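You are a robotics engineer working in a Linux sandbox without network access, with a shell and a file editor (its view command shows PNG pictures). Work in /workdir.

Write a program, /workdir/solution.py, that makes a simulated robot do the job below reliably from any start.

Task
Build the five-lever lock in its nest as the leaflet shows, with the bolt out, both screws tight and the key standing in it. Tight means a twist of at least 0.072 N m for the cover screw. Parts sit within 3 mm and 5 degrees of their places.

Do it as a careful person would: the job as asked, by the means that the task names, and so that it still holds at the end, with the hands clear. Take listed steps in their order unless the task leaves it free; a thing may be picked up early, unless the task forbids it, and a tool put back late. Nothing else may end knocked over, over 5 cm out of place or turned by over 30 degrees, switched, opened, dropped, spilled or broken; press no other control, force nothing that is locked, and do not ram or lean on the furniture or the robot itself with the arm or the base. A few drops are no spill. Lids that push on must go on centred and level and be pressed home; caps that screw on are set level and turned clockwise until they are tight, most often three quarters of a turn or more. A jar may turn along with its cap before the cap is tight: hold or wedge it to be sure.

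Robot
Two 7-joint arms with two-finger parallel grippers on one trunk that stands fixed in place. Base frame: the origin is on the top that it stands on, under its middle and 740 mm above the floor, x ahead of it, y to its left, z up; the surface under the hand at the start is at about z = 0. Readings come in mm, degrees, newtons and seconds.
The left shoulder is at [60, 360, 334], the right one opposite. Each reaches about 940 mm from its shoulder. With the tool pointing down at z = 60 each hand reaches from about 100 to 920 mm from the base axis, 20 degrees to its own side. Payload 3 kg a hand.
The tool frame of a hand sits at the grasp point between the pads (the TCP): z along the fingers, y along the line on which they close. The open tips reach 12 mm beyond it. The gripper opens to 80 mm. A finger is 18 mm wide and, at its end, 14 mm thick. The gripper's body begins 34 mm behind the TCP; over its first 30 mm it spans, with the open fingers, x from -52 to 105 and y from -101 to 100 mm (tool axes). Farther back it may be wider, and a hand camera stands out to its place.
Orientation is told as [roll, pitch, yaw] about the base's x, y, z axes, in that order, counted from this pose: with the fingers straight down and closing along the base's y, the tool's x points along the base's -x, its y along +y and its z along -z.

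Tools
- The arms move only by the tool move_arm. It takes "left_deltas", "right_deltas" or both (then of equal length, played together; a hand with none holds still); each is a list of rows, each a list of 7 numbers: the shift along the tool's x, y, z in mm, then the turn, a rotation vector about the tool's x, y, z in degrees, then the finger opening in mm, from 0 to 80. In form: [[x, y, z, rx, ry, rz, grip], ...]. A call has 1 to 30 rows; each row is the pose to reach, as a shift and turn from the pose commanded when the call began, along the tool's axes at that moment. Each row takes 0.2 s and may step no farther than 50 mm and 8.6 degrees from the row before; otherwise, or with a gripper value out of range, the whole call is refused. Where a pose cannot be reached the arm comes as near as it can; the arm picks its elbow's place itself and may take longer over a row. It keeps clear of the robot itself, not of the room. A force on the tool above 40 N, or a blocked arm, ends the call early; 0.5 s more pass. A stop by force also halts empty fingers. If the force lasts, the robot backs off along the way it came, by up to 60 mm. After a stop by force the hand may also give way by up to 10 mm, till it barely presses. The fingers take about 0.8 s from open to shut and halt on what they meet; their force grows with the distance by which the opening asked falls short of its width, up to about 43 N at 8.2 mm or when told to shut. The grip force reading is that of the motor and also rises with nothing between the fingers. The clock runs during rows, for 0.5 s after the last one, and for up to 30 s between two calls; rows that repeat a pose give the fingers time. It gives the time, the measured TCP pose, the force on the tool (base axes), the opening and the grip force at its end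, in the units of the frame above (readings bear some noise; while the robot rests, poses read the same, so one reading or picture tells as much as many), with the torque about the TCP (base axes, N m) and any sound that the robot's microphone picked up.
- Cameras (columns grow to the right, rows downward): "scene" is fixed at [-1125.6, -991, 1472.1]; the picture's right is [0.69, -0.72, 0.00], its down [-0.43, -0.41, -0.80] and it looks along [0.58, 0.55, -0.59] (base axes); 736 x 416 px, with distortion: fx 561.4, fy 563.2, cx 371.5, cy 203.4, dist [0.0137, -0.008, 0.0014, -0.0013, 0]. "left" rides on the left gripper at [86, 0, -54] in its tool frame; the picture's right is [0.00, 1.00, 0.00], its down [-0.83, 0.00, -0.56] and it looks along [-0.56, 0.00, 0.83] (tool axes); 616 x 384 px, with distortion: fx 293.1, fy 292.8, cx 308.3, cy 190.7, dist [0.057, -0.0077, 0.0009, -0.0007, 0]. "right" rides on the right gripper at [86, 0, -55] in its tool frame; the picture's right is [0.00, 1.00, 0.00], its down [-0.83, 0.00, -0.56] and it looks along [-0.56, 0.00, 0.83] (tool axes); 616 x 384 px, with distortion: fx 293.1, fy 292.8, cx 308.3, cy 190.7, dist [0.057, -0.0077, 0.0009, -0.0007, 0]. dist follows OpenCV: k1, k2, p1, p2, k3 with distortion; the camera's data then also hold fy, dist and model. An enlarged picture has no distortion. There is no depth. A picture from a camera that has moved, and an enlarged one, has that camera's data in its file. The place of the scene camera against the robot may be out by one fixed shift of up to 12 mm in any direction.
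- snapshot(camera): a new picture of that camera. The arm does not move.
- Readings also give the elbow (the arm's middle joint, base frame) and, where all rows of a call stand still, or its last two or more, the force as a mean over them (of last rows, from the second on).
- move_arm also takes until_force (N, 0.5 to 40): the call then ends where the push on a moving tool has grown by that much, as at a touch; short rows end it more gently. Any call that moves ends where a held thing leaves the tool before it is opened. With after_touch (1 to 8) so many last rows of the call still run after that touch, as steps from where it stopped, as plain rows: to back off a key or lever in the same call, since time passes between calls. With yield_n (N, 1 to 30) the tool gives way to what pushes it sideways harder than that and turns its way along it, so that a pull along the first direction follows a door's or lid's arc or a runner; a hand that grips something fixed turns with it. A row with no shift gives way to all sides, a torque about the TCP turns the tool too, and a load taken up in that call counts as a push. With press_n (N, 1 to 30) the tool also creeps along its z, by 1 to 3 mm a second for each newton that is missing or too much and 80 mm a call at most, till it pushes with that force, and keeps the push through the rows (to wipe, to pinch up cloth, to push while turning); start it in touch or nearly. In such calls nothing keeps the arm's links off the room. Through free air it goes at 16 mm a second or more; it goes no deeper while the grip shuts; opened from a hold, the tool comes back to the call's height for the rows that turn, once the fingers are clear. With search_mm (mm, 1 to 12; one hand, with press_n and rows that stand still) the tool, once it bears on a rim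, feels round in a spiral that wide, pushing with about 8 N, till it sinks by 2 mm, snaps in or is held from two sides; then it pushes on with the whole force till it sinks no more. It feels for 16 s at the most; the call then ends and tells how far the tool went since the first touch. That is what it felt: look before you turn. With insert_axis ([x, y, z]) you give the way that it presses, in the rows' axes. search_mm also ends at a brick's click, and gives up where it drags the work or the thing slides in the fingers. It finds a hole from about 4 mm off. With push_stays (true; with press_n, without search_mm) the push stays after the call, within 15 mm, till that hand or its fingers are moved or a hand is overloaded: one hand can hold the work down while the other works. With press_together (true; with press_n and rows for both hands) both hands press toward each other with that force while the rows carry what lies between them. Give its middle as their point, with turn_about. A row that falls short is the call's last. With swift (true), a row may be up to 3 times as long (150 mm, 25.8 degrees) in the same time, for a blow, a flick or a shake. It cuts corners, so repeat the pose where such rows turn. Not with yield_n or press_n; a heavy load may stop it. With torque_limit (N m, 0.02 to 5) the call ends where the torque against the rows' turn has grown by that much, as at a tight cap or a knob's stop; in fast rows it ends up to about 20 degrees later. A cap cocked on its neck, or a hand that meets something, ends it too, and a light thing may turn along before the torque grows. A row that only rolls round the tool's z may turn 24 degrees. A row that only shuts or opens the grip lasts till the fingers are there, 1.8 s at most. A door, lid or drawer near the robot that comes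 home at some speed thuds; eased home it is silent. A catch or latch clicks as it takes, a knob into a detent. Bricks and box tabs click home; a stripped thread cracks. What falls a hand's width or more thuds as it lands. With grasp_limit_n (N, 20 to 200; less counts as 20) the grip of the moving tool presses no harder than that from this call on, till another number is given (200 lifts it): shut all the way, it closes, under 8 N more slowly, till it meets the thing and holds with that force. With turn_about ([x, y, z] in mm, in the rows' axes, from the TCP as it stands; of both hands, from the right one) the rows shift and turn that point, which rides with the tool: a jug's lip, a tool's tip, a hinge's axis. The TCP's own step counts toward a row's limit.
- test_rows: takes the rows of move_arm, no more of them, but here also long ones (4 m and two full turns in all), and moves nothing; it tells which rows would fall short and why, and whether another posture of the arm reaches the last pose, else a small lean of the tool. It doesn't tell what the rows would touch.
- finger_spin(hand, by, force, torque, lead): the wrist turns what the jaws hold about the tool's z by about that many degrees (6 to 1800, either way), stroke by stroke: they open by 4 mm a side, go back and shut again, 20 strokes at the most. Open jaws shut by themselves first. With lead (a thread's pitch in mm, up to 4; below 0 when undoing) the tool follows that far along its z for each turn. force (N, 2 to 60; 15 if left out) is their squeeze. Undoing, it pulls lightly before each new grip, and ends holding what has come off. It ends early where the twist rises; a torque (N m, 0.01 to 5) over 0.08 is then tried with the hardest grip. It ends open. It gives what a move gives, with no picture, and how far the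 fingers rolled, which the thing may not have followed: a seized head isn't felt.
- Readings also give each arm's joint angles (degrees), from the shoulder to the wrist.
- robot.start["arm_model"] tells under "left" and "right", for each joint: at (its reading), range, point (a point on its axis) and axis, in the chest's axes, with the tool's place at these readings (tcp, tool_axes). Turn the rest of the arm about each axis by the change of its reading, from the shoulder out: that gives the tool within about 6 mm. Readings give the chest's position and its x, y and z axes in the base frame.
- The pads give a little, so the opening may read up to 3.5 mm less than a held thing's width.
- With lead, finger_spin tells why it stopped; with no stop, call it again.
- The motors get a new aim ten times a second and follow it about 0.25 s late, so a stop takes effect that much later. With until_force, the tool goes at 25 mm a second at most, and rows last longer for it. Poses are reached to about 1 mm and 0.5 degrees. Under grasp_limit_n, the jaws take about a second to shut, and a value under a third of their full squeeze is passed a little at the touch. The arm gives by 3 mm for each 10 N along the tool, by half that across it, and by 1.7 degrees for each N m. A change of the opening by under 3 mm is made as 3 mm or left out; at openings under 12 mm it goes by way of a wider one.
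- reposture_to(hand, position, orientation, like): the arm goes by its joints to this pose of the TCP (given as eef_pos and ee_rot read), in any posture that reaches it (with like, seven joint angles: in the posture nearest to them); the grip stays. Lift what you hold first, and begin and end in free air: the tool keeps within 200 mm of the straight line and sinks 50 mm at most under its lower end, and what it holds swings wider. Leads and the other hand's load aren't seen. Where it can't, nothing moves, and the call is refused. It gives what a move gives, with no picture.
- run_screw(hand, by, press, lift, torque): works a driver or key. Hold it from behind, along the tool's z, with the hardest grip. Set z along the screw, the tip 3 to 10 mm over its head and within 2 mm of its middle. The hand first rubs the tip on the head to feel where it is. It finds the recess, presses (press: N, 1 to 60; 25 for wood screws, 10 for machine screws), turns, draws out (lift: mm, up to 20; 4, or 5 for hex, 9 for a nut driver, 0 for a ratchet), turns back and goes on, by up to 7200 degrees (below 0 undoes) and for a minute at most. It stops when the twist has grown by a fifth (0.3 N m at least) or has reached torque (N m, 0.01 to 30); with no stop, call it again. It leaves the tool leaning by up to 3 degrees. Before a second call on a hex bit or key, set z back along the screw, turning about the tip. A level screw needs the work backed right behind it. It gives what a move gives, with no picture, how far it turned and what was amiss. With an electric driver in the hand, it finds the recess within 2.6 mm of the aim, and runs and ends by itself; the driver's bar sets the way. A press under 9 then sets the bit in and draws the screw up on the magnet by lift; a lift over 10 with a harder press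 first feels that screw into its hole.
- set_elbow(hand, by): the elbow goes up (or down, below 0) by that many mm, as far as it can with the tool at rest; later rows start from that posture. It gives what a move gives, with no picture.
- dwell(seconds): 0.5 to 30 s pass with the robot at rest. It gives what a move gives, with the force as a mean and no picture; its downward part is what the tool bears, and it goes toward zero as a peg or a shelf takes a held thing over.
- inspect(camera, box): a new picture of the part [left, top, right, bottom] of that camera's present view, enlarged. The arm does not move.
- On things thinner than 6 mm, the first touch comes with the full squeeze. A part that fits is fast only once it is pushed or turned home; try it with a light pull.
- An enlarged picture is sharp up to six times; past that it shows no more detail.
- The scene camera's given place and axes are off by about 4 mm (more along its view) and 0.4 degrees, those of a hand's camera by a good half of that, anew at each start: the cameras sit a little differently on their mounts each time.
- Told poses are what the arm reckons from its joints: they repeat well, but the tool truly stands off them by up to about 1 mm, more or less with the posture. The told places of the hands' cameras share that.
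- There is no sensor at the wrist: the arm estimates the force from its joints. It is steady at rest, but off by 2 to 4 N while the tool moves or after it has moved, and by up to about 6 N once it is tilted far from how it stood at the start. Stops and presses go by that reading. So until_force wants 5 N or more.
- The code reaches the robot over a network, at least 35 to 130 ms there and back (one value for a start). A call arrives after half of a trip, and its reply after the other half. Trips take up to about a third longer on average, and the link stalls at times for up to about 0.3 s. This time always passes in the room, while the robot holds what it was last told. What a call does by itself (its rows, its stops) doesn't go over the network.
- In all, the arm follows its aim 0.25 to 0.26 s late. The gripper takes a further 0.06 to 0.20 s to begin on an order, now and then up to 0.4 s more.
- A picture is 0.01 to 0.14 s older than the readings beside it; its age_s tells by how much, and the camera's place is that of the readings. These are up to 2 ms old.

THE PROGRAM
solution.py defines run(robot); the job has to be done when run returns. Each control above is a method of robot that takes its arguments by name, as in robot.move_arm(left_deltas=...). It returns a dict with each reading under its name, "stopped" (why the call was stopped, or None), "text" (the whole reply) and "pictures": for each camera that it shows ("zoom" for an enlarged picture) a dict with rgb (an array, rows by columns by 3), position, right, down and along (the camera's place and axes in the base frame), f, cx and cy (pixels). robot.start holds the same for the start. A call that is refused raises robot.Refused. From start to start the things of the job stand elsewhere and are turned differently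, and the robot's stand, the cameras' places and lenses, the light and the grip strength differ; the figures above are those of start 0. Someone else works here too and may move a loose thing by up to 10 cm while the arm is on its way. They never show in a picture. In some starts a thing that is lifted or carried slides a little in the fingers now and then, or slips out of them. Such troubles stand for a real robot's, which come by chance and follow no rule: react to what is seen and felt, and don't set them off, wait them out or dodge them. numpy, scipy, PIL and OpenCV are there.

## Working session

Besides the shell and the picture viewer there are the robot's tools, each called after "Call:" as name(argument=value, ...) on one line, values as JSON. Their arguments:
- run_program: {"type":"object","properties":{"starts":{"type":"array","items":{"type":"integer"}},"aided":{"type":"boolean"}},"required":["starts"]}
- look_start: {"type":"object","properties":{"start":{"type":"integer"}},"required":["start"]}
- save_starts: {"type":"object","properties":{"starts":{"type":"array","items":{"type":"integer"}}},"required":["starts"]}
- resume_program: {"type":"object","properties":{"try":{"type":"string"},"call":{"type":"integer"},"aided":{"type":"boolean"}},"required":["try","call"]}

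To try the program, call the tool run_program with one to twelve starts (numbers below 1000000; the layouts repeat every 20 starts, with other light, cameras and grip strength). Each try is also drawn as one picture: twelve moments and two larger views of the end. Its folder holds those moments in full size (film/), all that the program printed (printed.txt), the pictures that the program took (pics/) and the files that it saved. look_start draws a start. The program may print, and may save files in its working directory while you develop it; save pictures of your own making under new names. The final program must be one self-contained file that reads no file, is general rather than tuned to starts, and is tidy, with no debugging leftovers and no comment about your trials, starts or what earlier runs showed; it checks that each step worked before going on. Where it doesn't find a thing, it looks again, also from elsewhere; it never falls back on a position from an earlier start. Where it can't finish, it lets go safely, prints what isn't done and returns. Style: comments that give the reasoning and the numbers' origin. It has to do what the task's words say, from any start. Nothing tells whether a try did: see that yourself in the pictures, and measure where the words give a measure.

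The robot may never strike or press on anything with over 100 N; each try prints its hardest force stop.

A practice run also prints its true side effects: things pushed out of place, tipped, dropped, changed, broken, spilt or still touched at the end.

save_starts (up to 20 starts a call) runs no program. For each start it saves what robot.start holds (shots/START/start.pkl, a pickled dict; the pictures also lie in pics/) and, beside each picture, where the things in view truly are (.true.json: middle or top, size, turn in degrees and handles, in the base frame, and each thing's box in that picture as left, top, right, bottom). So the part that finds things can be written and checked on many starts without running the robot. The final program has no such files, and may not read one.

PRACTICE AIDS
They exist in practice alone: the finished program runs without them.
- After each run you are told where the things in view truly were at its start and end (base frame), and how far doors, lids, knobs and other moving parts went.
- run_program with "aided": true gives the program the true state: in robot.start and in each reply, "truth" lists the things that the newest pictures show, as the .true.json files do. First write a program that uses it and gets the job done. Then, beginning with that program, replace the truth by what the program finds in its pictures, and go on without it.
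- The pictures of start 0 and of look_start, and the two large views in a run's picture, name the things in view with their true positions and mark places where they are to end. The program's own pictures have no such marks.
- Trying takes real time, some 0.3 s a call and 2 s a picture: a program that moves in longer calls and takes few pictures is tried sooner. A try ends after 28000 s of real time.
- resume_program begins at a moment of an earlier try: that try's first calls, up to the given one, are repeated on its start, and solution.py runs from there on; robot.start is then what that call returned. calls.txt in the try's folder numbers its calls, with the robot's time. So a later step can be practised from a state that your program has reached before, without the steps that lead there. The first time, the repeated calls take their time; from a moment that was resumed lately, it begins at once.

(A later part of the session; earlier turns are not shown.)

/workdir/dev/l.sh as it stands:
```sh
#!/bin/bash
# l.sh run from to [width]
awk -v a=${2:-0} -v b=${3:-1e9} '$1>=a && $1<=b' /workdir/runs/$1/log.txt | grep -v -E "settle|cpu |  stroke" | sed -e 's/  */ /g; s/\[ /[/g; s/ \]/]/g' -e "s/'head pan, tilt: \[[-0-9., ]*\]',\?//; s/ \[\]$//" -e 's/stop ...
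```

```bash
cd /workdir; cat src/50_hand.py
```

```text
# ----------------------------------------------------------------------------------------------
# One hand: moving, gripping and looking
# ----------------------------------------------------------------------------------------------

class Trouble(Exception):
    """A step did not work."""


class Arm:
    """The chain of joints, from the robot's own model; it foretells how the controller will move them."""

    def __init__(self, start, side, tool):
        model, chest = start['arm_model'][side], frame(start['chest position'], np.transpose(start['chest axes']))
        self.at, self.limits, self.tool = np.array(model['at']), np.array(model['range']), tool
        self.points, self.axes = apply(chest, model['point']), np.array(model['axis']) @ chest[:3, :3].T

    def place(self, joints):
        """The tool's pose, and a point on each joint's axis and its direction."""
        T, points, axes = np.eye(4), [], []
        turns = Rotation.from_rotvec(self.axes * (joints - self.at)[:, None], degrees=True).as_matrix()
        for point, axis, R in zip(self.points, self.axes, turns):
            points.append(apply(T, point))
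            axes.append(T[:3, :3] @ axis)
            T = T @ frame(point - R @ point, R)
        return T @ self.tool, np.array(points), np.array(axes)

    def toward(self, joints, target, third=None):
        """A step of the joints toward the target: the smallest one, or one that also sets joint 3."""
        T, points, axes = self.place(joints)
        J = np.r_[np.cross(axes, T[:3, 3] - points).T / 1000, axes.T]
        miss = np.r_[(target - T)[:3, 3] / 1000, Rotation.from_matrix(target[:3, :3] @ T[:3, :3].T).as_rotvec()]
        if third is not None:
            J, miss = np.r_[J, np.eye(7)[2:3]], np.r_[miss, math.radians(third - joints[2])]
        return joints + np.degrees(J.T @ np.linalg.solve(J @ J.T + 1e-5 * np.eye(len(J)), miss))

    def follow(self, joints, poses):
        """The joints along a way.  The controller always takes the smallest step, so the elbow drifts."""
        track = [joints]
        for A, B in zip(poses, poses[1:]):
            for T in steps(A, B, 30, 6):
                track.append(self.toward(track[-1], T))
        return track

    def swivelled(self, joints, third):
        """The posture with the tool where it is and joint 3 at this angle."""
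        target = self.place(joints)[0]
        if abs(joints[2]) > 90:  # the shoulder has flipped over: joints 1 and 3 turned by half give the same elbow
            joints = joints * (1, -1, 1, 1, 1, 1, 1) + math.copysign(180, joints[2]) * np.array([1, 0, -1, 0, 0, 0, 0])
        for angle in [*np.linspace(joints[2], third, 12), third, third]:
            joints = self.toward(joints, target, angle)
        return joints


class Hand:
    def __init__(self, robot, side):
        self.robot, self.side = robot, side
        self.sign = 1 if side == 'left' else -1
        self.read(robot.start)
        self.arm = Arm(robot.start, side, self.pose)
        self.shoulder = self.arm.points[1]
        self.aim = self.pose  # the commanded pose, which rows count from
        self.opening = 80.0
        self.part = self.held = None  # what it holds, and that part's pose in the tool's frame
        self.took = self.grip_width = None  # the tool's pose and the jaws' opening when it took that
        picture = robot.start['pictures'][side]
        self.mount = self.told_mount = inv(self.pose) @ told_camera(picture)
        self.focal, self.centre = picture['f'], np.array([picture['cx'], picture['cy']])
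        self.picture_size = np.array(picture['rgb'].shape[1::-1])

    def read(self, reply):
        self.reply = reply
        _clock[0] = reply['time_s']; note_truth(reply)  #DEV
        self.pose = tool_pose(reply[self.side + '_eef_pos'], *reply[self.side + '_ee_rot'])
        self.gap = reply[self.side + '_finger_gap']
        self.joints = np.array(reply[self.side + '_joint angles'])

    def robot_time(self): return _clock[0]  #DEV

    # -- where it can go

    def polar(self, T):
        """Bearing and distance from the shoulder, height, the wrist's roll (about joint 7), pitch and roll."""
        dx, dy = T[:2, 3] - self.shoulder[:2]
        bearing = math.degrees(math.atan2(dy, dx))
        yaw, pitch, roll = Rotation.from_matrix((T @ DOWN)[:3, :3]).as_euler('ZYX', degrees=True)
        return np.array([bearing, math.hypot(dx, dy), T[2, 3], (self.sign * (yaw - bearing) + 225) % 360 - 225, pitch, roll])

    def from_polar(self, v):
        bearing, distance, z, twist, pitch, roll = v
        x, y = self.shoulder[:2] + distance * turn(rz=bearing)[:2, 0]
        return tool_pose((x, y, z), roll, pitch, bearing + self.sign * twist)

    def wrist(self, T):
        """The wrist's middle: 207 mm behind the TCP, and 88 mm aside toward the shoulder."""
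        behind = apply(T, (0, 0, -207))
        aside = (self.shoulder - behind) * (1, 1, 0)
        aside -= T[:3, 2] * (aside @ T[:3, 2])
        return behind + 88 * aside / np.linalg.norm(aside)

    def strain(self, T):
        """0 where the arm is at ease, and growing toward its limits.

        The elbow's range keeps the wrist 205 to 719 mm from the shoulder; joint 7 ends at -209 and 119 degrees.
        """
        span, twist = np.linalg.norm(self.wrist(T) - self.shoulder), self.polar(T)[3]
        if not (200 < span < 715 and -212 < twist < 122):
            return math.inf
        return max(0, 260 - span, span - 655) / 15 + max(0, abs(twist + 45) - 125) / 12

    def body(self, T, opening, loaded=True):
        """Padded points on the hand, its wrist and its load, with the tool at T."""
        points = [moved(T, hand_skin(round(opening))), padded([self.wrist(T)], 58)]
        if self.part and loaded:
            points.append(padded(apply(T @ self.held, self.part.shape.points[::3]), 0))
        return np.concatenate(points)

    def links(self, joints):
        """Padded points along the forearm; the elbow's housing stands out by 110 mm."""
        _, _, bend, elbow, wrist, _, _ = self.arm.place(joints)[1]
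        return np.c_[[bend, *np.linspace(elbow, wrist, 6)], [110, *np.linspace(110, 60, 6)]]

    def arc_way(self, A, B, height, pace, sag=0):
        """Poses from above A to above B, at least so high, round the shoulder and within the wrist's range.

        Halfway they are drawn in toward the shoulder by sag.
        """
        a, b = self.polar(A), self.polar(B)
        a[2], b[2] = max(a[2], height), max(b[2], height)
        length = math.hypot(math.radians(b[0] - a[0]) * max(a[1], b[1]), *(b - a)[1:3], 3 * sag)
        angle = math.hypot(b[0] - a[0] + self.sign * (b[3] - a[3]), *(b - a)[4:])
        n = max(1, math.ceil(length / pace), math.ceil(angle / (pace / 5)))
        return [self.from_polar(a + (b - a) * t - np.eye(6)[1] * sag * math.sin(math.pi * t)) for t in np.linspace(0, 1, n + 1)]

    def can_follow(self, poses):
        """Ask the controller whether the arm gets through these poses."""
        poses = [poses[round(i)] for i in np.linspace(0, len(poses) - 1, min(30, len(poses)))]
        try:
            text = self.robot.test_rows(**self.rows(poses, [self.opening] * len(poses)))['text']
        except self.robot.Refused as refusal:
            log('   refused', refusal)  #DEV
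            return False
        if 'every row is in reach' not in text: log('   test', self.side, text[:230].replace('\n', ' '))  #DEV
        return 'every row is in reach' in text

    # -- moving

    def rows(self, poses, openings):
        rows, spin = [], np.zeros(3)
        for T, opening in zip(poses, openings):
            v = to_six(inv(self.aim) @ T)
            long_way = v[3:] * (1 - 360 / max(np.linalg.norm(v[3:]), 1))  # a turn may go on past 180 degrees
            spin = min(v[3:], long_way, key=lambda r: np.linalg.norm(r - spin))
            rows.append([float(a) for a in (*v[:3], *spin, opening)])
        return {self.side + '_deltas': rows}

    def play(self, poses, openings=None, **options):
        """Run rows through these poses, 20 a call so that no call turns the tool by 180 degrees.

        Returns whether the last pose was reached.
        """
        openings = np.clip(np.broadcast_to(self.opening if openings is None else openings, len(poses)), 0, 80)
        for i in range(0, len(poses), 20):
            self.read(self.robot.move_arm(**self.rows(poses[i:i + 20], openings[i:i + 20]), **options))
            self.aim, self.opening = poses[i:i + 20][-1], openings[i:i + 20][-1]
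            off, angle = apart(self.aim, self.pose)
            if self.reply['stopped'] or off > 3 or angle > 1.5: show(self, '   !')  #DEV
            if self.reply['stopped'] or off > 2.5 or angle > 1:
                self.aim = self.pose
            if self.part and self.gap < self.grip_width - 2.5:
                self.part.pose, self.part.sure = self.pose @ self.held, False
                lost, self.part = self.part, None
                raise Trouble('the %s slipped out of the fingers' % lost.name)
            if self.reply['stopped'] or off > 8 or angle > 3:
                return False
        return True

    def move(self, target, pace=40.0, **options):
        return self.play(steps(self.aim, target, pace), **options)

    def go(self, target, pace=40.0):
        if not self.move(target, pace):
            raise Trouble('the %s arm was stopped' % self.side)

    def rise(self, dz, pace=15.0):
        self.go(raised(self.aim, dz), pace)

    def grip(self, opening, **options):
        self.play([self.aim] * 3, opening, **options)

    def settle(self, T, within):
        """Go to T and work off what the joints' friction leaves sideways (about 0.5 mm a move)."""
        self.go(T, 10)
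        for _ in range(4):
            miss = T[:3, 3] - self.pose[:3, 3]
            if np.hypot(*miss[:2]) <= within:
                break
            log('      settle', miss)  #DEV
            self.go(shift(*(0.7 * miss)) @ self.aim)

    def lower(self, z, pace=2.0, enough=math.inf):
        """Go straight down till the TCP is at z or something is touched; return how far it fell short.

        The force reading wavers, so after a touch more than enough mm short it goes on while it gains ground.
        """
        while True:
            before = self.pose[2, 3]
            end = raised(self.aim, z - before)
            near = raised(end, np.clip(before - z, 0, 3))  # a fingertip meets the bench hard unless it creeps
            self.play(steps(self.aim, near, pace) + steps(near, end, 1), until_force=6)
            if self.pose[2, 3] - z < enough or self.pose[2, 3] > before - 0.7:
                break
        return self.pose[2, 3] - z

    def feel_in(self):
        """Press down lightly and feel round till what is held sinks in."""
        down = [float(v) for v in -self.aim[2, :3]]
        self.play([self.aim] * 3, press_n=8, search_mm=3, insert_axis=down)
        show(self, '   felt')  #DEV
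        self.aim = self.pose

    def reposture(self, joints, T):
        """Go by the joints to the pose T in this posture.  Near the other arm that is refused, and nothing moves."""
        yaw, pitch, roll = Rotation.from_matrix((T @ DOWN)[:3, :3]).as_euler('ZYX', degrees=True).tolist()
        with contextlib.suppress(self.robot.Refused):
            self.read(self.robot.reposture_to(hand=self.side, position=T[:3, 3].tolist(),
                                              orientation=[roll, pitch, yaw], like=joints.tolist()))
            self.aim = T
        if self.reply['stopped'] or apart(self.aim, self.pose)[0] > 2.5:
            self.aim = self.pose

    # -- looking

    def sees(self, T, points, opening):
        """The share of these points that the camera would see with the tool at T."""
        P = apply(inv(T), points)
        Q = apply(inv(self.mount), P)
        inside = (np.abs(self.focal * Q[:, :2] / Q[:, 2:]) < self.picture_size / 2 - 15).all(1)
        return (inside & ~jaws_shape(round(opening)).hides(P, self.mount[:3, 3], -0.9)).mean()

    def picture(self, lo, hi):
        """An enlarged picture that holds this window of the camera's view."""
        lo, hi = np.clip(lo, 0, self.picture_size), np.clip(hi, 0, self.picture_size)
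        size = self.picture_size * np.clip(((hi - lo) / self.picture_size).max(), 1 / 6, 1)
        lo = np.clip((lo + hi - size) / 2, 0, self.picture_size - size)
        reply = self.robot.inspect(camera=self.side, box=[int(v) for v in (*lo, *(lo + size))])
        picture = reply['pictures']['zoom']
        note_truth(reply)  #DEV
        tool = told_camera(picture) @ inv(self.told_mount)
        return View(picture, tool @ self.mount, self, tool)

    def look(self, points, margin=5.0):
        """An enlarged picture that holds these points with so many mm round them."""
        Q = apply(inv(self.pose @ self.mount), points)
        depth = np.maximum(Q[:, 2:], 20)
        pixels, pad = self.centre + self.focal * Q[:, :2] / depth, self.focal * margin / depth
        return self.picture((pixels - pad).min(0), (pixels + pad).max(0))

    def panorama(self):
        """The whole view at twice the sharpness, put together from its quarters."""
        size = self.picture_size
        whole = {'rgb': np.zeros((*2 * size[::-1], 3), np.uint8), 'f': 2 * self.focal, 'cx': size[0], 'cy': size[1]}
        for corner in itertools.product((0, 0.48), repeat=2):
            tile = self.picture(size * corner, size * np.add(corner, 0.52))
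            k = whole['f'] / tile.focal
            cv2.warpAffine(tile.rgb, np.c_[k * np.eye(2), size - k * tile.centre], tuple(2 * size), whole['rgb'],
                           cv2.INTER_LINEAR, cv2.BORDER_TRANSPARENT)
        return View(whole, tile.eye, self, tile.tool)

    def calibrate(self):
        """Find where the camera truly sits (some 5 mm and 0.3 degrees off at most) from its view of the open pads."""
        views = [self.look([apply(self.pose, (2, side * 46, 3))], 23) for side in (-1, 1)]
        pads = copy.copy(jaws_shape(self.gap))
        pads.solids = []
        for view in views:
            view.eye, view.screens = self.told_mount, []

        def fitted(views, T):
            return refine(views, pads, T, (3, 3, 3, 0.25, 0.25, 0.25), (2.5, 1.5, 1.0, 0.6, 0.4, 0.3, 0.2),
                          about=frame(self.told_mount[:3, 3]))

        # One pad first: with the distance wrong, a fit to both would cling to one of them.
        guesses = [shift(*(depth * self.told_mount[:3, 2])) for depth in (0, -4, 4)]
        fit = best(fitted(views, fitted([view], T).pose)
                   for view in views for _, T in scan(view, pads, guesses, 9, 0.3, 2, plane=self.told_mount))
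        log('calibrate', self.side, to_six(fit.pose), 'q %.2f' % fit.quality)  #DEV
        if fit.quality > 0.8:
            self.mount = inv(fit.pose) @ self.told_mount
        return fit.quality > 0.8
```

```bash
cd /workdir; cat src/60_find.py
```

```text
# ----------------------------------------------------------------------------------------------
# The workplace: getting about and finding things
# ----------------------------------------------------------------------------------------------

LYING = (3, 3, 0.7, 0.25, 0.25, 5)  # the arm's own error leaves the bench's height and tilt a little open
ANYHOW = (3, 3, 4, 8, 8, 5)
SEEN = 0.5  # true fits show 0.6 to 0.95 of the expected edges, false ones under 0.45
CERTAIN = 1.4  # a merit (0 to 2) that false fits hardly reach even in a wide search


class Workplace:
    def __init__(self, robot):
        self.hands = self.left, self.right = Hand(robot, 'left'), Hand(robot, 'right')
        self.leaflet, self.carton = Thing('leaflet', LEAFLET, 8), Thing('carton', CARTON, 4)
        self.nest, self.case = Thing('nest', NEST), Thing('case', CASE, 2.5)
        self.rack, self.block = Thing('rack', RACK), Thing('key block', BLOCK, 2.5)
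        self.driver = Thing('screwdriver', DRIVER, rests=[shift(z=6) @ turn(ry=87)])
        self.bolt, self.levers, self.curtain, self.cover, self.screws, self.key = lock_parts()
        self.parts = [self.bolt, *self.levers, self.curtain, self.cover, *self.screws, self.key]
        self.tall = [self.leaflet, self.carton, Thing('mast', MAST, pose=np.eye(4))]
        self.tall += [Thing('arm', ARM_FOOT, pose=shift(*hand.shoulder[:2]) @ shift(-10)) for hand in self.hands]
        self.room = Room([*self.tall, self.nest, self.case, self.rack, self.block, self.driver, *self.parts])
        self.done = set()  # the parts that are in the lock
        self.sightings = []  # all poses at which the case has been seen

    # -- getting about

    def way(self, hand, A, B, opening):
        """Poses from A up, across as low as is clear, and down to B; None if there is no way.

        A load travels low, so that it comes to no harm if it slips.
        """
        low, wanted = (min(A[2, 3], B[2, 3]), 10) if hand.part else (70, 25)

        def wall_room(sag):
            return min(35, *(self.room.to_walls(hand.body(T, opening)) for T in hand.arc_way(A, B, low, 60, sag))) - sag / 3

        sag = max(range(0, 201, 25), key=wall_room)
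        for room, top in ((wanted, low + 160), (3, 450)):
            for height in np.arange(low, top, 12):
                across = hand.arc_way(A, B, height, 20, sag)
                if all(self.room.clearance(hand.body(T, opening), hand.part) >= room for T in across):
                    return hand.arc_way(A, B, height, 25 if hand.part else 40, sag)
        return None

    def elbow_room(self, hand, joints):
        return Room((self.leaflet, self.carton), self.room.corner).clearance(hand.links(joints))

    def awkwardness(self, hand, joints):
        """0 with the elbow straight above the arm and the links clear of everything; 1 is uneasy."""
        _, shoulder, _, elbow, wrist, _, _ = hand.arm.place(joints)[1]
        across = np.cross(wrist - shoulder, Z)
        aside = (elbow - shoulder) @ across / np.linalg.norm(across)
        spare = np.minimum(joints - hand.arm.limits[:, 0], hand.arm.limits[:, 1] - joints)
        return (aside / 110) ** 2 + np.maximum(0, 5 - spare).sum() / 5 + max(0, 20 - self.elbow_room(hand, joints)) / 7

    def easiest(self, hand, joints, poses):
        """The joints' track through these poses and its awkwardness, after a change of posture at the first if that pays."""
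        def tried(start, effort):
            track = hand.arm.follow(start, poses)
            return max(self.awkwardness(hand, q) for q in track[::-2]) + (track[-1][2] / 70) ** 2 + effort, track

        options = [tried(joints, 0)]
        for third in (0, -25, 25, -50, 50):
            if min(cost for cost, _ in options) > (1.2 if hand.part else 0.6):
                start = hand.arm.swivelled(joints, third)
                # On the way there the tool strays by about 10 mm for 40 degrees of joint 3.
                strays = [hand.arm.place(q)[0] for q in np.linspace(joints, start, 5)]
                room = min(self.room.clearance(hand.body(T, hand.opening), hand.part) for T in strays[1:4])
                if apart(strays[-1], strays[0])[0] < 1 and room > 5:
                    options.append(tried(start, 0.3))
        return min(options, key=lambda option: option[0])

    def limber(self, hand, poses):
        """Give the arm, in free air, the posture from which it gets through these poses most easily.

        Returns whether it is at ease then.
        """
        cost, track = self.easiest(hand, hand.joints, [hand.aim, *poses])
        if track[0] is not hand.joints:
            q = hand.joints  #DEV
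            hand.reposture(track[0], hand.aim)
            log('   limber', hand.side, '%.1f' % cost, q.round(), hand.joints.round(), 'REFUSED' if abs(hand.joints - track[0]).max() > 12 else '')  #DEV
        elif cost > 1.5: log('   awkward', hand.side, '%.1f' % cost, hand.joints.round())  #DEV
        return cost < 1.5 and abs(hand.joints - track[0]).max() < 12

    def travel(self, hand, target, opening=None):
        """Bring the tool to the target by a clear way, mending the arm's posture as it drifts."""
        opening = hand.opening if opening is None else opening
        across = self.way(hand, hand.aim, target, max(opening, hand.opening))
        if across is None:
            raise Trouble('there is no clear way for the %s hand' % hand.side)
        pace = 25 if hand.part else 45
        up = steps(hand.aim, across[0], pace) + [across[0]]  # a repeated row keeps the arm from cutting the corner
        poses = up + [T for A, B in zip(across, across[1:]) for T in steps(A, B, 48, 8.4)]
        poses += [across[-1]] + steps(across[-1], target, pace)
        openings = [hand.opening] * len(up) + [opening] * (len(poses) - len(up))
        while poses:
            n = 8 if self.limber(hand, poses) else 4  # a few rows at a time: the controller also swerves from the other arm
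            track = hand.arm.follow(hand.joints, [hand.aim, *poses[:n]])
            room = [self.elbow_room(hand, joints) for joints in track]
            if min(room) < min(0, room[0] - 2):  # nothing would stop a forearm that hits a wall
                raise Trouble('there is no room for the %s elbow' % hand.side)
            if not hand.play(poses[:n], openings[:n]):
                raise Trouble('the %s arm was stopped on its way' % hand.side)
            if abs(track[-1] - hand.joints).max() > 12: log('   foretold', track[-1].round(), hand.joints.round())  #DEV
            poses, openings = poses[n:], openings[n:]

    def unwind(self, hand):
        """Bring an arm that can't rise at ease, as when its wrist has flipped over, back to its usual posture."""
        usual = np.array([-hand.sign * hand.polar(hand.aim)[0], -20, 0, 140, 0, 60, -45])
        goal = hand.arm.place(usual)[0]
        if self.easiest(hand, hand.joints, [hand.aim, *hand.arc_way(hand.aim, goal, goal[2, 3], 40)])[0] < 2.5:
            return
        for dz in range(0, 151, 30):
            swing = np.linspace(hand.arm.follow(hand.joints, [hand.aim, raised(hand.aim, dz)])[-1], usual, 16)
            if all(self.room.clearance(hand.body(hand.arm.place(q)[0], hand.opening)) > 22 and self.elbow_room(hand, q) > 0 for q in swing):
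                q = hand.joints  #DEV
                hand.rise(dz, 30)
                hand.reposture(usual, goal)
                log('   unwind', hand.side, dz, q.round(), hand.joints.round())  #DEV
                return

    def park(self, hand):
        """The left hand waits high up, since a wall stands at its side; the right one swings outward."""
        home = tool_pose((370, 400, 480)) if hand is self.left else tool_pose((340, -830, 430), yaw=-55)
        if apart(hand.aim, home)[0] > 20:
            self.travel(hand, home, 80)

    def alone(self, hand):
        self.park(self.right if hand is self.left else self.left)

    def crowding(self, hand, T):
        """0 away from the other arm.  The controller keeps a wrist about 250 mm from that arm's shoulder."""
        other = self.right if hand is self.left else self.left
        return max(0, 260 - np.linalg.norm(apply(T, (0, 0, -207)) - other.shoulder)) / 10

    def reaches(self, hand, targets, opening):
        """Whether the empty hand gets to the first of these poses and on through the others."""
        across = self.way(hand, hand.aim, targets[0], max(opening, hand.opening))
        if across is None:
            return False
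        cost, track = self.easiest(hand, hand.joints, [hand.aim, *across, targets[0]])
        if cost > 2.5 + self.awkwardness(hand, hand.joints) or self.easiest(hand, track[-1], targets)[0] > 2.5:
            log('   uneasy', hand.side, '%.1f' % cost, track[-1].round())  #DEV
            return False
        self.alone(hand)
        return hand.can_follow(across[::3] + across[-1:] + list(targets))

    def vantage(self, place, distance):
        """Bring a camera over this place, with room for a step aside; return its hand."""
        options = []
        for hand, pitch, yaw, more in itertools.product(self.hands, (25, 5), (0, 45, -45, 90, -90), (0, 90)):
            T = tool_pose((0, 0, 0), pitch=pitch, yaw=yaw)
            # The middle of what the fingers leave free lies 25 degrees from the tool's z.
            T[:3, 3] = place - apply(T, hand.mount[:3, 3] + (distance + more) * turn(ry=-25)[:3, 2])
            cost = hand.strain(T) + (25 - pitch) / 15 + abs(yaw) / 60 + more / 40 + apart(hand.aim, T)[0] / 200
            options.append((cost, hand, T))
        for cost, hand, T in sorted(options, key=lambda option: option[0]):
            poses = [T, T @ shift(y=70)]
            if cost < math.inf and all(self.room.clearance(hand.body(P, 80)) > 15 for P in poses) and self.reaches(hand, poses, 80):
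                with contextlib.suppress(Trouble):
                    self.travel(hand, T, 80)
                    return hand
        return None

    # -- finding

    @staticmethod
    def peaks(thing, sight, rests, mask, keep):
        """The best (score, pose) of a thing in the area (x0, x1, y0, y1) of a view, at any heading."""
        shape, cell, (view, (x0, x1, y0, y1)), peaks = thing.shape, thing.cell, sight, []
        nx, ny = (math.ceil(side / min(220 * cell, 320)) for side in (x1 - x0, y1 - y0))
        dx, dy = (x1 - x0) / nx, (y1 - y0) / ny
        for i, j, rest in itertools.product(range(nx), range(ny), rests):
            T = shift(*(np.array([x0 + (i + 0.5) * dx, y0 + (j + 0.5) * dy]) - apply(rest, shape.ball[0])[:2])) @ rest
            peaks += scan(view, shape, spun(shape, T, cell), max(dx, dy) / 2 + 5, cell, keep, mask)
        return sorted(peaks, key=lambda peak: -peak[0])

    def sweep(self, thing, sights, screens, rests=None, keep=3):
        """Search whole areas of views for a thing that lies as usual; return fits, the best first."""
        shape, cell, fits = thing.shape, thing.cell, []
        peaks = [(*peak, sight[0]) for sight in sights
                 for peak in self.peaks(thing, sight, rests or thing.rests[:1], sight[0].unexplained(screens), keep)]
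        for score, T, view in sorted(peaks, key=lambda peak: -peak[0])[:keep]:
            fine = max(cell / 2.5, 0.8)
            T = scan(view, shape, spun(shape, T, fine, math.degrees(2.5 * cell / shape.ball[1])), 3 * cell, fine, 1)[0][1]
            fit = refine([view], shape, T, (cell, cell, 0.1, 0.1, 0.1, 2), np.multiply((2, 1.2, 0.8, 0.5), max(fine, 1)), screens)
            fit.merit = score + fit.quality
            if thing.matches(view, fit.pose):
                fits.append(fit)
        return sorted(fits, key=lambda fit: -fit.merit)

    @staticmethod
    def near(view, thing, guesses, reach, spread, sweep, screens, keep=6):
        """Fit the thing within reach mm of the guessed poses, turned by up to sweep degrees."""
        shape, cell = thing.shape, max(thing.cell / 2.5, 1 / view.scale(guesses[0][:3, 3]))
        starts = guesses[:1]
        for group in filter(None, (guesses[:2], guesses[2:])):  # the likeliest two must not be crowded out
            peaks = scan(view, shape, [U for T in group for U in spun(shape, T, cell, sweep)], reach, cell, keep)
            starts += [T for score, T in peaks if score > 0.7 * peaks[0][0]]
        fits = [thing.fit([view], T, spread, screens) for T in starts]
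        return best(fit for fit in fits if thing.matches(view, fit.pose))

    def closer(self, hand, thing, guesses, reach, spread=LYING, sweep=8, screens=None):
        """Take an enlarged picture and fit the thing near the guessed poses."""
        view = hand.look(np.concatenate([apply(T, thing.shape.points[::5]) for T in guesses]), reach)
        screens = self.room.screens(thing) if screens is None else screens
        fit = self.near(view, thing, guesses, reach, spread, sweep, screens)
        keep(view, thing.name, fit, screens)  #DEV
        return fit

    def stereo(self, hand, part, first, doubt=12):
        """Add a view from the hand's new place to the first fit, whose height may be off by doubt mm.

        Returns None if the part isn't there.
        """
        shape, middle = part.shape, part.shape.ball[0]
        ray = apply(first.pose, middle) - first.views[0].eye[:3, 3]
        guesses = [shift(*(ray * dz / ray[2])) @ first.pose for dz in sorted(np.arange(-doubt, doubt + 0.1, 0.75), key=abs)]
        view = hand.look(np.concatenate([apply(T, shape.points) for T in guesses[-2:]]), 6)
        views, screens = first.views + [view], self.room.screens(part)
        T = part.tidied(max(guesses, key=lambda T: part.likeness(view, T)))
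        about = frame(apply(T, middle))
        fit = part.fit(views, T, ANYHOW, screens)
        # Small tilts are measured poorly, and a part lies flat more likely than not.
        up = max((rest[2, :3] for rest in part.rests), key=lambda up: up @ T[2, :3])
        flat = about @ frame(axes=Rotation.align_vectors([Z], [T[:3, :3] @ up])[0].as_matrix()) @ inv(about) @ T
        flat = part.fit(views, flat, (2, 2, 2, 0.25, 0.25, 4), screens)
        fit = flat if flat.quality > fit.quality - 0.04 else fit
        keep(view, part.name + ' stereo', fit, screens, 'flat' if fit is flat else 'TILTED (flat %.2f)' % flat.quality)  #DEV
        if fit.quality < SEEN or self.is_other(part, fit.pose, 6):
            return None
        # Two views tell the height to 0.9 mm, what it lies on to 0.6 mm; and nothing is sunk into what it lies on.
        gap, ray = self.room.gap_under(part, fit.pose), apply(fit.pose, middle) - view.eye[:3, 3]
        error = min(0, apply(fit.pose, shape.points)[:, 2].min() + 0.8)
        if fit is flat and -8 < gap < 2.5:
            error = min(0.65 * gap, gap + 0.9)
        fit.pose = part.tidied(shift(*(-error * ray / ray[2])) @ fit.pose)
        return fit

    def beneath(self, part):
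        """The levers that this lever lies on."""
        points = apply(part.pose, part.shape.points[::5]) - 2 * Z
        return [other for other in self.levers if part in self.levers and other is not part and other.pose is not None
                and other.shape.distance(apply(inv(other.pose), points)).min() < 1]

    def accept(self, part, fit):
        """Note where a part is, and with the same pictures also the loose levers under it."""
        part.pose, part.sure = fit.pose, True
        for other in set(self.beneath(part)) - self.done:
            screens = self.room.screens(other)
            mask = fit.views[-1].between_edges([(part.shape, part.pose)])
            peaks = scan(fit.views[-1], other.shape, spun(other.shape, other.pose, 0.6, 15), 12, 0.6, 5, mask)
            under = best(other.fit(fit.views, T, (2, 2, 0.5, 0.2, 0.2, 3), screens) for T in [other.pose] + [T for _, T in peaks])
            keep(fit.views[-1], other.name + ' under', under, screens, 'change %s' % to_six(inv(other.pose) @ under.pose))  #DEV
            if under.quality > SEEN:
                other.pose = under.pose

    def in_lock(self, T):
        return np.linalg.norm((T - self.case.pose)[:2, 3]) < 62

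    def case_view(self, hand):
        view = hand.look(apply(self.case.pose, self.case.shape.points), 4)
        view.screens += [(hand.part.shape, view.tool @ hand.held)] if hand.part else []
        return view

    def refit_case(self, hand, *earlier):
        """Measure the case in the posture at hand, since the arm's error differs by up to 2 mm; return the change.

        The fit starts from the middle of all sightings, so that errors don't add up from one to the next.
        """
        usual = np.median(self.sightings, 0)
        usual = frame(usual[:3, 3]) @ turn(rz=heading(usual))
        shape, views = self.case.shape, [*earlier, self.case_view(hand)]
        screens = self.room.screens(self.case, self.nest, hand.part)
        guesses = [T for view in views for _, T in scan(view, shape, [usual], 3.5, 0.6, 1)] + [usual]
        fit = best(refine(views, shape, T, (1, 1, 0.4, 0.1, 0.1, 0.2), (1.2, 0.8, 0.5, 0.35, 0.3), screens) for T in guesses)
        for view in earlier: keep_all(view, 'case first', [(shape, fit.pose, (0, 255, 0), screens)], screens)  #DEV
        keep(views[-1], 'case', fit, screens, 'change %s' % to_six(inv(self.case.pose) @ fit.pose))  #DEV
        self.sightings.append(fit.pose if fit.quality > SEEN + 0.1 else usual)
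        change = self.sightings[-1] @ inv(self.case.pose)
        self.case.pose = self.nest.pose = self.sightings[-1]
        for part in self.done:
            part.pose = change @ part.pose
        return change

    def screw_guesses(self, sight, part):
        """Screws mirror the bench, so from afar they show as small bright spots rather than by their outline."""
        (view, (x0, x1, y0, y1)), guesses = sight, []
        for strength, (x, y, z) in spots(view, self.room.screens(part)):
            if strength > 0.12 and x0 < x < x1 and y0 < y < y1:  # it may lie on another part
                ray = view.eye[:3, 3] - (x, y, z)
                place = self.room.first_hit((x, y, 0) + 36 * ray / ray[2], (x, y, 0), part)
                guesses.append(shift(*place) @ shift(*-apply(part.rests[0], SCREW.ball[0])[:2]) @ part.rests[0])
                log('  spot %.2f' % strength, place)  #DEV
        return guesses

    def is_other(self, part, T, within):
        """Whether a screw found at T is likely to be the other one, or one of those that fix things to the bench."""
        others = [screw.middle() for screw in self.screws if screw is not part and screw.pose is not None]
        others += [apply(thing.pose, P) for thing in self.room.things if thing.pose is not None for P in thing.shape.fixings]
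        return part in self.screws and any(np.hypot(*(P - apply(T, SCREW.ball[0]))[:2]) < within for P in others)

    def survey(self):
        """Look over the whole bench from high up."""
        ahead = []
        for hand in self.hands:
            hand.go(raised(hand.aim, 420 - hand.aim[2, 3]))  # above the leaflet, wherever it stands
        for hand in self.hands:
            hand.go(tool_pose((380, 280 * hand.sign, 420), pitch=-5))
            ahead.append((hand.picture((0, 0), hand.picture_size), (380, 760, *sorted((-50 * hand.sign, 600 * hand.sign)))))
        for hand, y in zip(self.hands, (110, -220)):  # here each camera sees what the other's fingers hide
            hand.go(tool_pose((365, y, 400), pitch=34))
            if not hand.calibrate():
                hand.go(tool_pose((400, y, 400)))
                hand.calibrate()
                hand.go(tool_pose((365, y, 400), pitch=34))
        for view, _ in ahead:
            view.eye = view.tool @ view.hand.mount
        left, right = self.left.panorama(), self.right.panorama()
        sights = [(left, (20, 600, -55, 560)), (right, (20, 600, -600, -55))]
        crossed = [(right, (20, 600, -55, 250)), (left, (20, 600, -360, -55))]

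        def note(thing, *choices, on=None, **options):
            """Search these sets of views in turn; return the hand that saw the thing."""
            for choice in choices:
                fits = self.sweep(thing, choice, self.room.screens(thing, on), **options)
                if fits: log('  survey', thing.name, to_six(fits[0].pose), 'merit %.2f q %.2f' % (fits[0].merit, fits[0].quality))  #DEV
                if fits and fits[0].merit > 0.85:
                    thing.pose, thing.sure = fits[0].pose, True
                    return fits[0].views[0].hand
            return None

        note(self.leaflet, ahead[:1], ahead[1:], sights)
        note(self.carton, ahead[1:], ahead[:1])
        hand = note(self.nest, sights, crossed)
        fit = hand and self.closer(hand, self.case, [self.nest.pose, self.nest.pose @ turn(rz=180)], 6, sweep=2)
        if not fit or fit.quality < SEEN:
            raise Trouble('the case was not found')
        self.case.pose = self.nest.pose = fit.pose
        self.room.corner = fit.pose @ ROOM_CORNER
        self.sightings.append(fit.pose)
        if note(self.rack, sights, crossed):
            outline = apply(self.rack.pose, RACK.points)
            area = np.c_[outline.min(0), outline.max(0)][:2].ravel()
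            for lever in self.levers:
                note(lever, [(left, area)], [(right, area)], on=self.rack, rests=[shift(z=12)], keep=6)
        note(self.cover, sights, crossed)
        hand = note(self.block, sights, crossed)
        if hand:  # the key stands at one end of its block, 3 mm above the bench
            fits = [self.closer(hand, self.key, [self.block.pose @ turn(rz=a) @ shift(25.5, 2, 3)], 6, (2, 2, 1, 2, 2, 3), 5) for a in (0, 180)]
            if best(fits).quality > SEEN:
                self.key.pose, self.key.sure = best(fits).pose, True
        note(self.driver, sights, ahead)
        note(self.bolt, sights, crossed, ahead)
        note(self.curtain, sights, crossed)
        for choice in (sights, crossed):
            guesses = [(T, sight[0].hand) for sight in choice for T in self.screw_guesses(sight, self.screws[1])]
            for T, hand in sorted(guesses, key=lambda guess: apart(guess[0], self.case.pose)[0]):
                screw = next((screw for screw in self.screws if screw.pose is None), None)
                if screw and not self.is_other(screw, T, 12):
                    fit = self.closer(hand, screw, [T], 9, sweep=180)
                    if fit and fit.quality > SEEN + 0.03:
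                        screw.pose, screw.sure = screw.tidied(fit.pose), True
        for view in (left, right): keep_all(view, 'panorama', self.room.screens())  #DEV

    # -- finding a part that is lost

    def variants(self, view, part, T):
        """Poses that look much like T in this view: tilted, and down on the bench or up on the lock."""
        middle = apply(T, part.shape.ball[0])
        ray = middle - view.eye[:3, 3]
        if part in self.screws:
            poses = [frame(middle) @ turn(ry=a) @ frame(-SCREW.ball[0]) for a in (77, 0, 20, 38, 56, 100, 180)]
        else:
            tilts = [(0, 0)] + [tilt for a, n in ((14, 6), (30, 8), (46, 12)) for tilt in arc(0, 0, a, n=n)]
            poses = [frame(middle) @ turn(*tilt) @ frame(-middle) @ T for tilt in tilts]
        return [shift(*(ray * (z - apply(U, part.shape.points)[:, 2].min()) / ray[2])) @ U for U in poses for z in (4, 26)]

    def pictured(self, part, fit):
        """Whether a fit has a tall thing behind it, such as the leaflet, which shows all the parts."""
        middle, view = apply(fit.pose, part.shape.ball[0]), fit.views[0]
        ray = middle - view.eye[:3, 3]
        return view.screened((middle + ray * (5 - middle[2]) / ray[2])[None], Room(self.tall).screens())[0]

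    def ranked(self, part, fits):
        """The fits that are worth a second look, the best first and one for each place.

        A false fit borrows most of its edges from other things, so those count for less; but not
        at the part's own place, where it lines up with them.
        """
        fits = [fit for fit in fits if fit and fit.quality > 0.35 and not self.is_other(part, fit.pose, 5) and not self.pictured(part, fit)]
        for fit in fits:
            view = fit.views[0]
            u, v = view.project(apply(fit.pose, part.shape.points[view.visible(part.shape, fit.pose)])).round().astype(int).T
            own = view.between_edges(self.room.screens(part))[v, u].sum() / max(len(u), 1)
            near_home = np.linalg.norm(apply(fit.pose - part.resting(self.case.pose), part.shape.ball[0])[:2]) < 8
            fit.credit = fit.merit * (1 if near_home else min(1, 0.3 + own))
        kept = []
        for fit in sorted(fits, key=lambda fit: -fit.credit):
            if all(np.linalg.norm(apply(fit.pose - other.pose, part.shape.ball[0])[:2]) > 5 for other in kept):
                kept.append(fit)
        return kept

    def candidates(self, part, sight, screens):
        """Fits of a part that may lie anyhow, and on anything, in one area of a view."""
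        view, (x0, x1, y0, y1) = sight
        small, middle = part in self.screws, part.shape.ball[0]
        guesses = self.screw_guesses(sight, part)[:2] if small else []
        rests = [raised(rest, z) for rest in part.rests for z in (3, 26)]
        mask = view.between_edges(self.room.screens(part)) & view.unexplained(screens)
        for _, T in self.peaks(part, sight, rests, mask, 8):
            crowd = sum(np.linalg.norm(apply(T - U, middle)[:2]) < 0.4 * part.shape.ball[1] + 3 for U in guesses)
            if crowd < 2 - small and len(guesses) < 6 + 6 * small:
                guesses.append(T)
        guesses.insert(2, part.resting(self.case.pose))
        if part.pose is not None:  # it may have dropped straight down
            guesses.insert(2, raised(part.pose, 4 - apply(part.pose, part.shape.points)[:, 2].min()))
        fits = []
        for T in guesses:
            x, y, _ = apply(T, middle)
            if x0 - 30 < x < x1 + 30 and y0 - 30 < y < y1 + 30 and not self.is_other(part, T, 6):
                poses = self.variants(view, part, T)
                poses = [T, poses[0], poses[-1]] if small else poses
                fits += self.ranked(part, [self.near(view, part, poses, 7, ANYHOW, 180 if small else 12, screens, 3)])
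                if fits and fits[-1].credit > CERTAIN + 0.1:
                    break
        return self.ranked(part, fits)

    def look_round(self, part, place, reaches):
        """Search for a part within so many mm of this place; return the best fit from two views, or None."""
        hand = self.vantage(place, 2.3 * max(reaches))
        if hand is None:
            return None
        # Till two views tell the part's height, there is no knowing what else could hide it.
        tall, fits = Room(self.tall).screens(), []
        for reach in reaches:
            view = hand.look([place], reach + part.shape.ball[1] / 2)
            sight = view, np.repeat(place[:2], 2) + (-reach, reach, -reach, reach)
            keep_round(sight, part, self.room.screens(part))  #DEV
            for fit in self.candidates(part, sight, tall)[:3]:
                poses = [fit.pose, *self.variants(view, part, fit.pose)]
                fits = self.ranked(part, [*fits, self.closer(hand, part, poses, 7, ANYHOW, 180 if part in self.screws else 6, tall)])
                if fits and fits[0].credit > CERTAIN:
                    break
            if fits and fits[0].credit > CERTAIN:
                break
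        if fits:
            hand.go(hand.aim @ shift(y=70))
        fits = self.ranked(part, [self.stereo(hand, part, fit, 30) for fit in fits[:3] if fit.credit > 0.7 * fits[0].credit])
        log('  look_round', *['%.2f' % fit.credit for fit in fits])  #DEV
        if fits and self.in_lock(fits[0].pose):
            self.refit_case(hand)
        return fits[0] if fits else None

    def locate(self, part):
        """Find a part again: near where it was (it may have been moved by 100 mm), else anywhere.

        A doubtful fit is taken only if nothing better shows elsewhere.
        """
        start = self.case.middle() if part.pose is None else part.middle()
        places = [np.array([x, self.case.pose[1, 3] + y, 10.0]) for x in (170, 400) for y in (-400, -150, 100, 350)]
        rounds = [(place, (140,)) for place in sorted(places, key=lambda place: np.linalg.norm(place - start))]
        if part.pose is not None:
            rounds.insert(0, (np.r_[start[:2], 10], (45, 125)))
        fits = []
        for i, (place, reaches) in enumerate(rounds):
            fits = sorted(filter(None, [*fits, self.look_round(part, place, reaches)]), key=lambda fit: -fit.credit)
            if fits and fits[0].credit > CERTAIN - 0.15 - 0.08 * i:
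                break
        if not fits:
            part.pose, part.sure = None, False
            raise Trouble('the %s was not found' % part.name)
        self.accept(part, fits[0])
```

```bash
cd /workdir; grep -n "=====" runs/058_start177/log.txt | cut -c1-80; cat runs/058_start177/printed.txt | uniq -c | head -40
```

```text
26:  10.7 ===== put in bolt t 10.7
43:  63.1 ===== put in red lever t 63.1
58:  92.7 ===== put in green lever t 92.7
85: 171.7 ===== put in white lever t 171.7
97: 200.0 ===== put in blue lever t 200.0
109: 227.4 ===== put in black lever t 227.4
123: 256.9 ===== put in curtain t 256.9
140: 285.9 ===== put in cover t 285.9
156: 328.9 ===== put in screw 1 t 328.9
172: 378.4 ===== put in screw 2 t 378.4
      1 the green lever slipped out of the fingers
      1 there is no room for the left elbow
     29 no hand can grasp the screw 2
      1 could not put in the screw 2
      1 not done: put in the screw 2, tighten the screw 1, tighten the screw 2, put in the key
```

```bash
cd /workdir; dev/l.sh 058_start177 328 460 210 | head -70
```

```text
 328.9 061_cover q 0.89 [303.44 -52.58 29.73 1.48 -0.05 -89.74] 
 328.9 placed cover off [0.5 0.59 -0.4 0.99 0.9 0.08]
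 328.9 >> done: put in the cover
 328.9 ===== put in screw 1 t 328.9
 328.9 plan screw 1 left hold (0, 0, 1.5) pitch 50 yaw -60 -> -30 lean 27 cost 3.3 room 1.9 1.8 
 348.1 limber left 1.0 [51. 61. 27. 71. -12. 102. 19.] [51. 61. 27. 71. -12. 102. 19.] REFUSED
 348.1 062_screw_1 q 0.78 [194.37 -166.99 3.85 41.19 69.54 -51.31] 
 349.9 063_screw_1_stereo q 0.80 [194.54 -166.89 4.61 41.09 69.05 -51.62] flat
 356.8 grip short 0.1 off [0.06 0.25 0.14] left [196.9 -170.7 15.6] miss [0.96 -0.42 0.98] F [-2.2, 2.1, 3.8] gap 8.3 23.4 q [53 63 27 75 -12 96 20]
 365.9 limber left 1.5 [87. 28. -28. 132. -68. 2. 102.] [58. 26. 1. 129. -86. 13. 112.] 
 367.7 065_case q 0.60 [303.67 -51.24 -0.22 0.14 -0.03 -89.82] change [-0.83 0.82 -0.35 0.13 0.06 0.01]
 367.7 066_screw_1_held q 0.70 [334.58 -98.64 51.85 0.65 2.39 -29.67] change [-1.15 0.02 0.07 -0.01 2.69 0.04]
 375.7 ! left [324.8 -93.2 47.5] miss [0. 0. 2.77] F [0.3, 0.1, 2.3] gap 8.3 23.2 q [-17 76 72 136 -125 70 100] ["TOUCH row 4
 375.7 peck (0, 0) off [-0.4 -0.13 1.77]
 378.4 067_screw_1 q 0.92 [334.54 -98.19 37.47 0.08 0.48 -89.91] 
 378.4 placed screw 1 off [0.14 0.55 0.15 -0.26 0.35 0.05]
 378.4 >> done: put in the screw 1
 378.4 ===== put in screw 2 t 378.4
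 378.4 plan screw 2 left hold (0, 0, 1.5) pitch -15 yaw 170 -> 150 lean 15 cost 13.1 room 2.1 2.4 [306.71 -268.1 4.5 -96.17 25.77 120.91]
 378.4 uneasy left 14.6 [29. 90. 80. 79. -73. 79. -85.]
 378.4 uneasy left 14.6 [29. 90. 80. 79. -73. 79. -85.]
 378.4 plan screw 2 left hold (0, 0, 1.5) pitch -15 yaw -168 -> 150 lean 15 cost 19.5 room 2.1 2.4 [306.71 -268.1 4.5 -96.17 25.77 120.91]
 378.4 uneasy left 15.1 [44. 94. 83. 55. -74. 77. -71.]
 378.4 uneasy left 15.1 [44. 94. 83. 55. -74. 77. -71.]
 378.4 plan screw 2 left hold (0, 0, 1.5) pitch -15 yaw 170 -> 150 lean 15 cost 14.8 room 2.1 2.4 [306.71 -268.1 4.5 -96.17 25.77 120.91]
 378.4 uneasy left 14.6 [29. 90. 80. 79. -73. 79. -85.]
 378.4 uneasy left 14.6 [29. 90. 80. 79. -73. 79. -85.]
 378.4 plan screw 2 left hold (0, 0, 1.5) pitch -15 yaw -168 -> 150 lean 15 cost 21.2 room 2.1 2.4 [306.71 -268.1 4.5 -96.17 25.77 120.91]
 378.4 uneasy left 15.1 [44. 94. 83. 55. -74. 77. -71.]
 378.4 uneasy left 15.1 [44. 94. 83. 55. -74. 77. -71.]
 378.4 uneasy left 14.3 [17. 110. 88. 84. -66. 68. 107.]
 378.4 uneasy left 13.9 [37. 95. 84. 61. -69. 92. 67.]
 378.4 awkward left 47.9 [-19. 74. 77. 138. -120. 71. 98.]
 378.4 >> there is no room for the left elbow
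 414.3 limber left 2.4 [-22. 72. 84. 140. -114. 72. 96.] [8. 21. 49. 137. -92. 26. 106.] 
 418.1 limber left 0.4 [11. 29. 54. 126. -63. 38. 87.] [63. 17. 0. 130. -30. 23. 67.] 
 421.1 068_round_screw_2 truth
 421.1 spot 0.17 [182.5 -363.56 0.]
 421.1 069_screw_2 q 0.68 [181.6 -363.2 2.95 -104.93 15.35 121.92] 
 427.4 070_screw_2_stereo q 0.67 [181.27 -363.13 3.15 -101.64 18.02 127.82] flat
 427.4 look_round 1.45
 427.4 plan screw 2 left hold (0, 0, 1.5) pitch -15 yaw -178 -> 150 lean 15 cost 20.0 room 1.7 2.4 [306.71 -268.1 4.5 -96.17 25.77 120.91]
 427.4 test left  row 5, 6, 7, 8, 9, 10, 11, 12, 13, 14, 15, 16, 17 (row 5: meets the other arm; short by 12.0 mm;AP)
 427.4 test left  row 5, 6, 7, 8, 9, 10, 11, 12 (row 5: meets the other arm; short by 12.0 mm
 427.4 plan screw 2 left hold (0, 0, 1.5) pitch -15 yaw -178 -> 150 lean 15 cost 21.8 room 1.7 2.4 [306.71 -268.1 4.5 -96.17 25.77 120.91]
 427.4 test left  row 5, 6, 7, 8, 9, 10, 11, 12, 13, 14, 15, 16, 17 (row 5: meets the other arm; short by 12.0 mm;AP)
 427.4 test left  row 5, 6, 7, 8, 9, 10, 11, 12 (row 5: meets the other arm; short by 12.0 mm
 427.4 test left  row 4, 5, 6 (row 4: meets the robot's body; short by 12.0 mm;AP)
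 427.4 test left  row 4, 5, 6 (row 4: meets the robot's body; short by 8.0 mm;AP)
 427.4 test left  row 4, 5 (row 4: meets the robot's body; short by 24.0 mm;AP)
```

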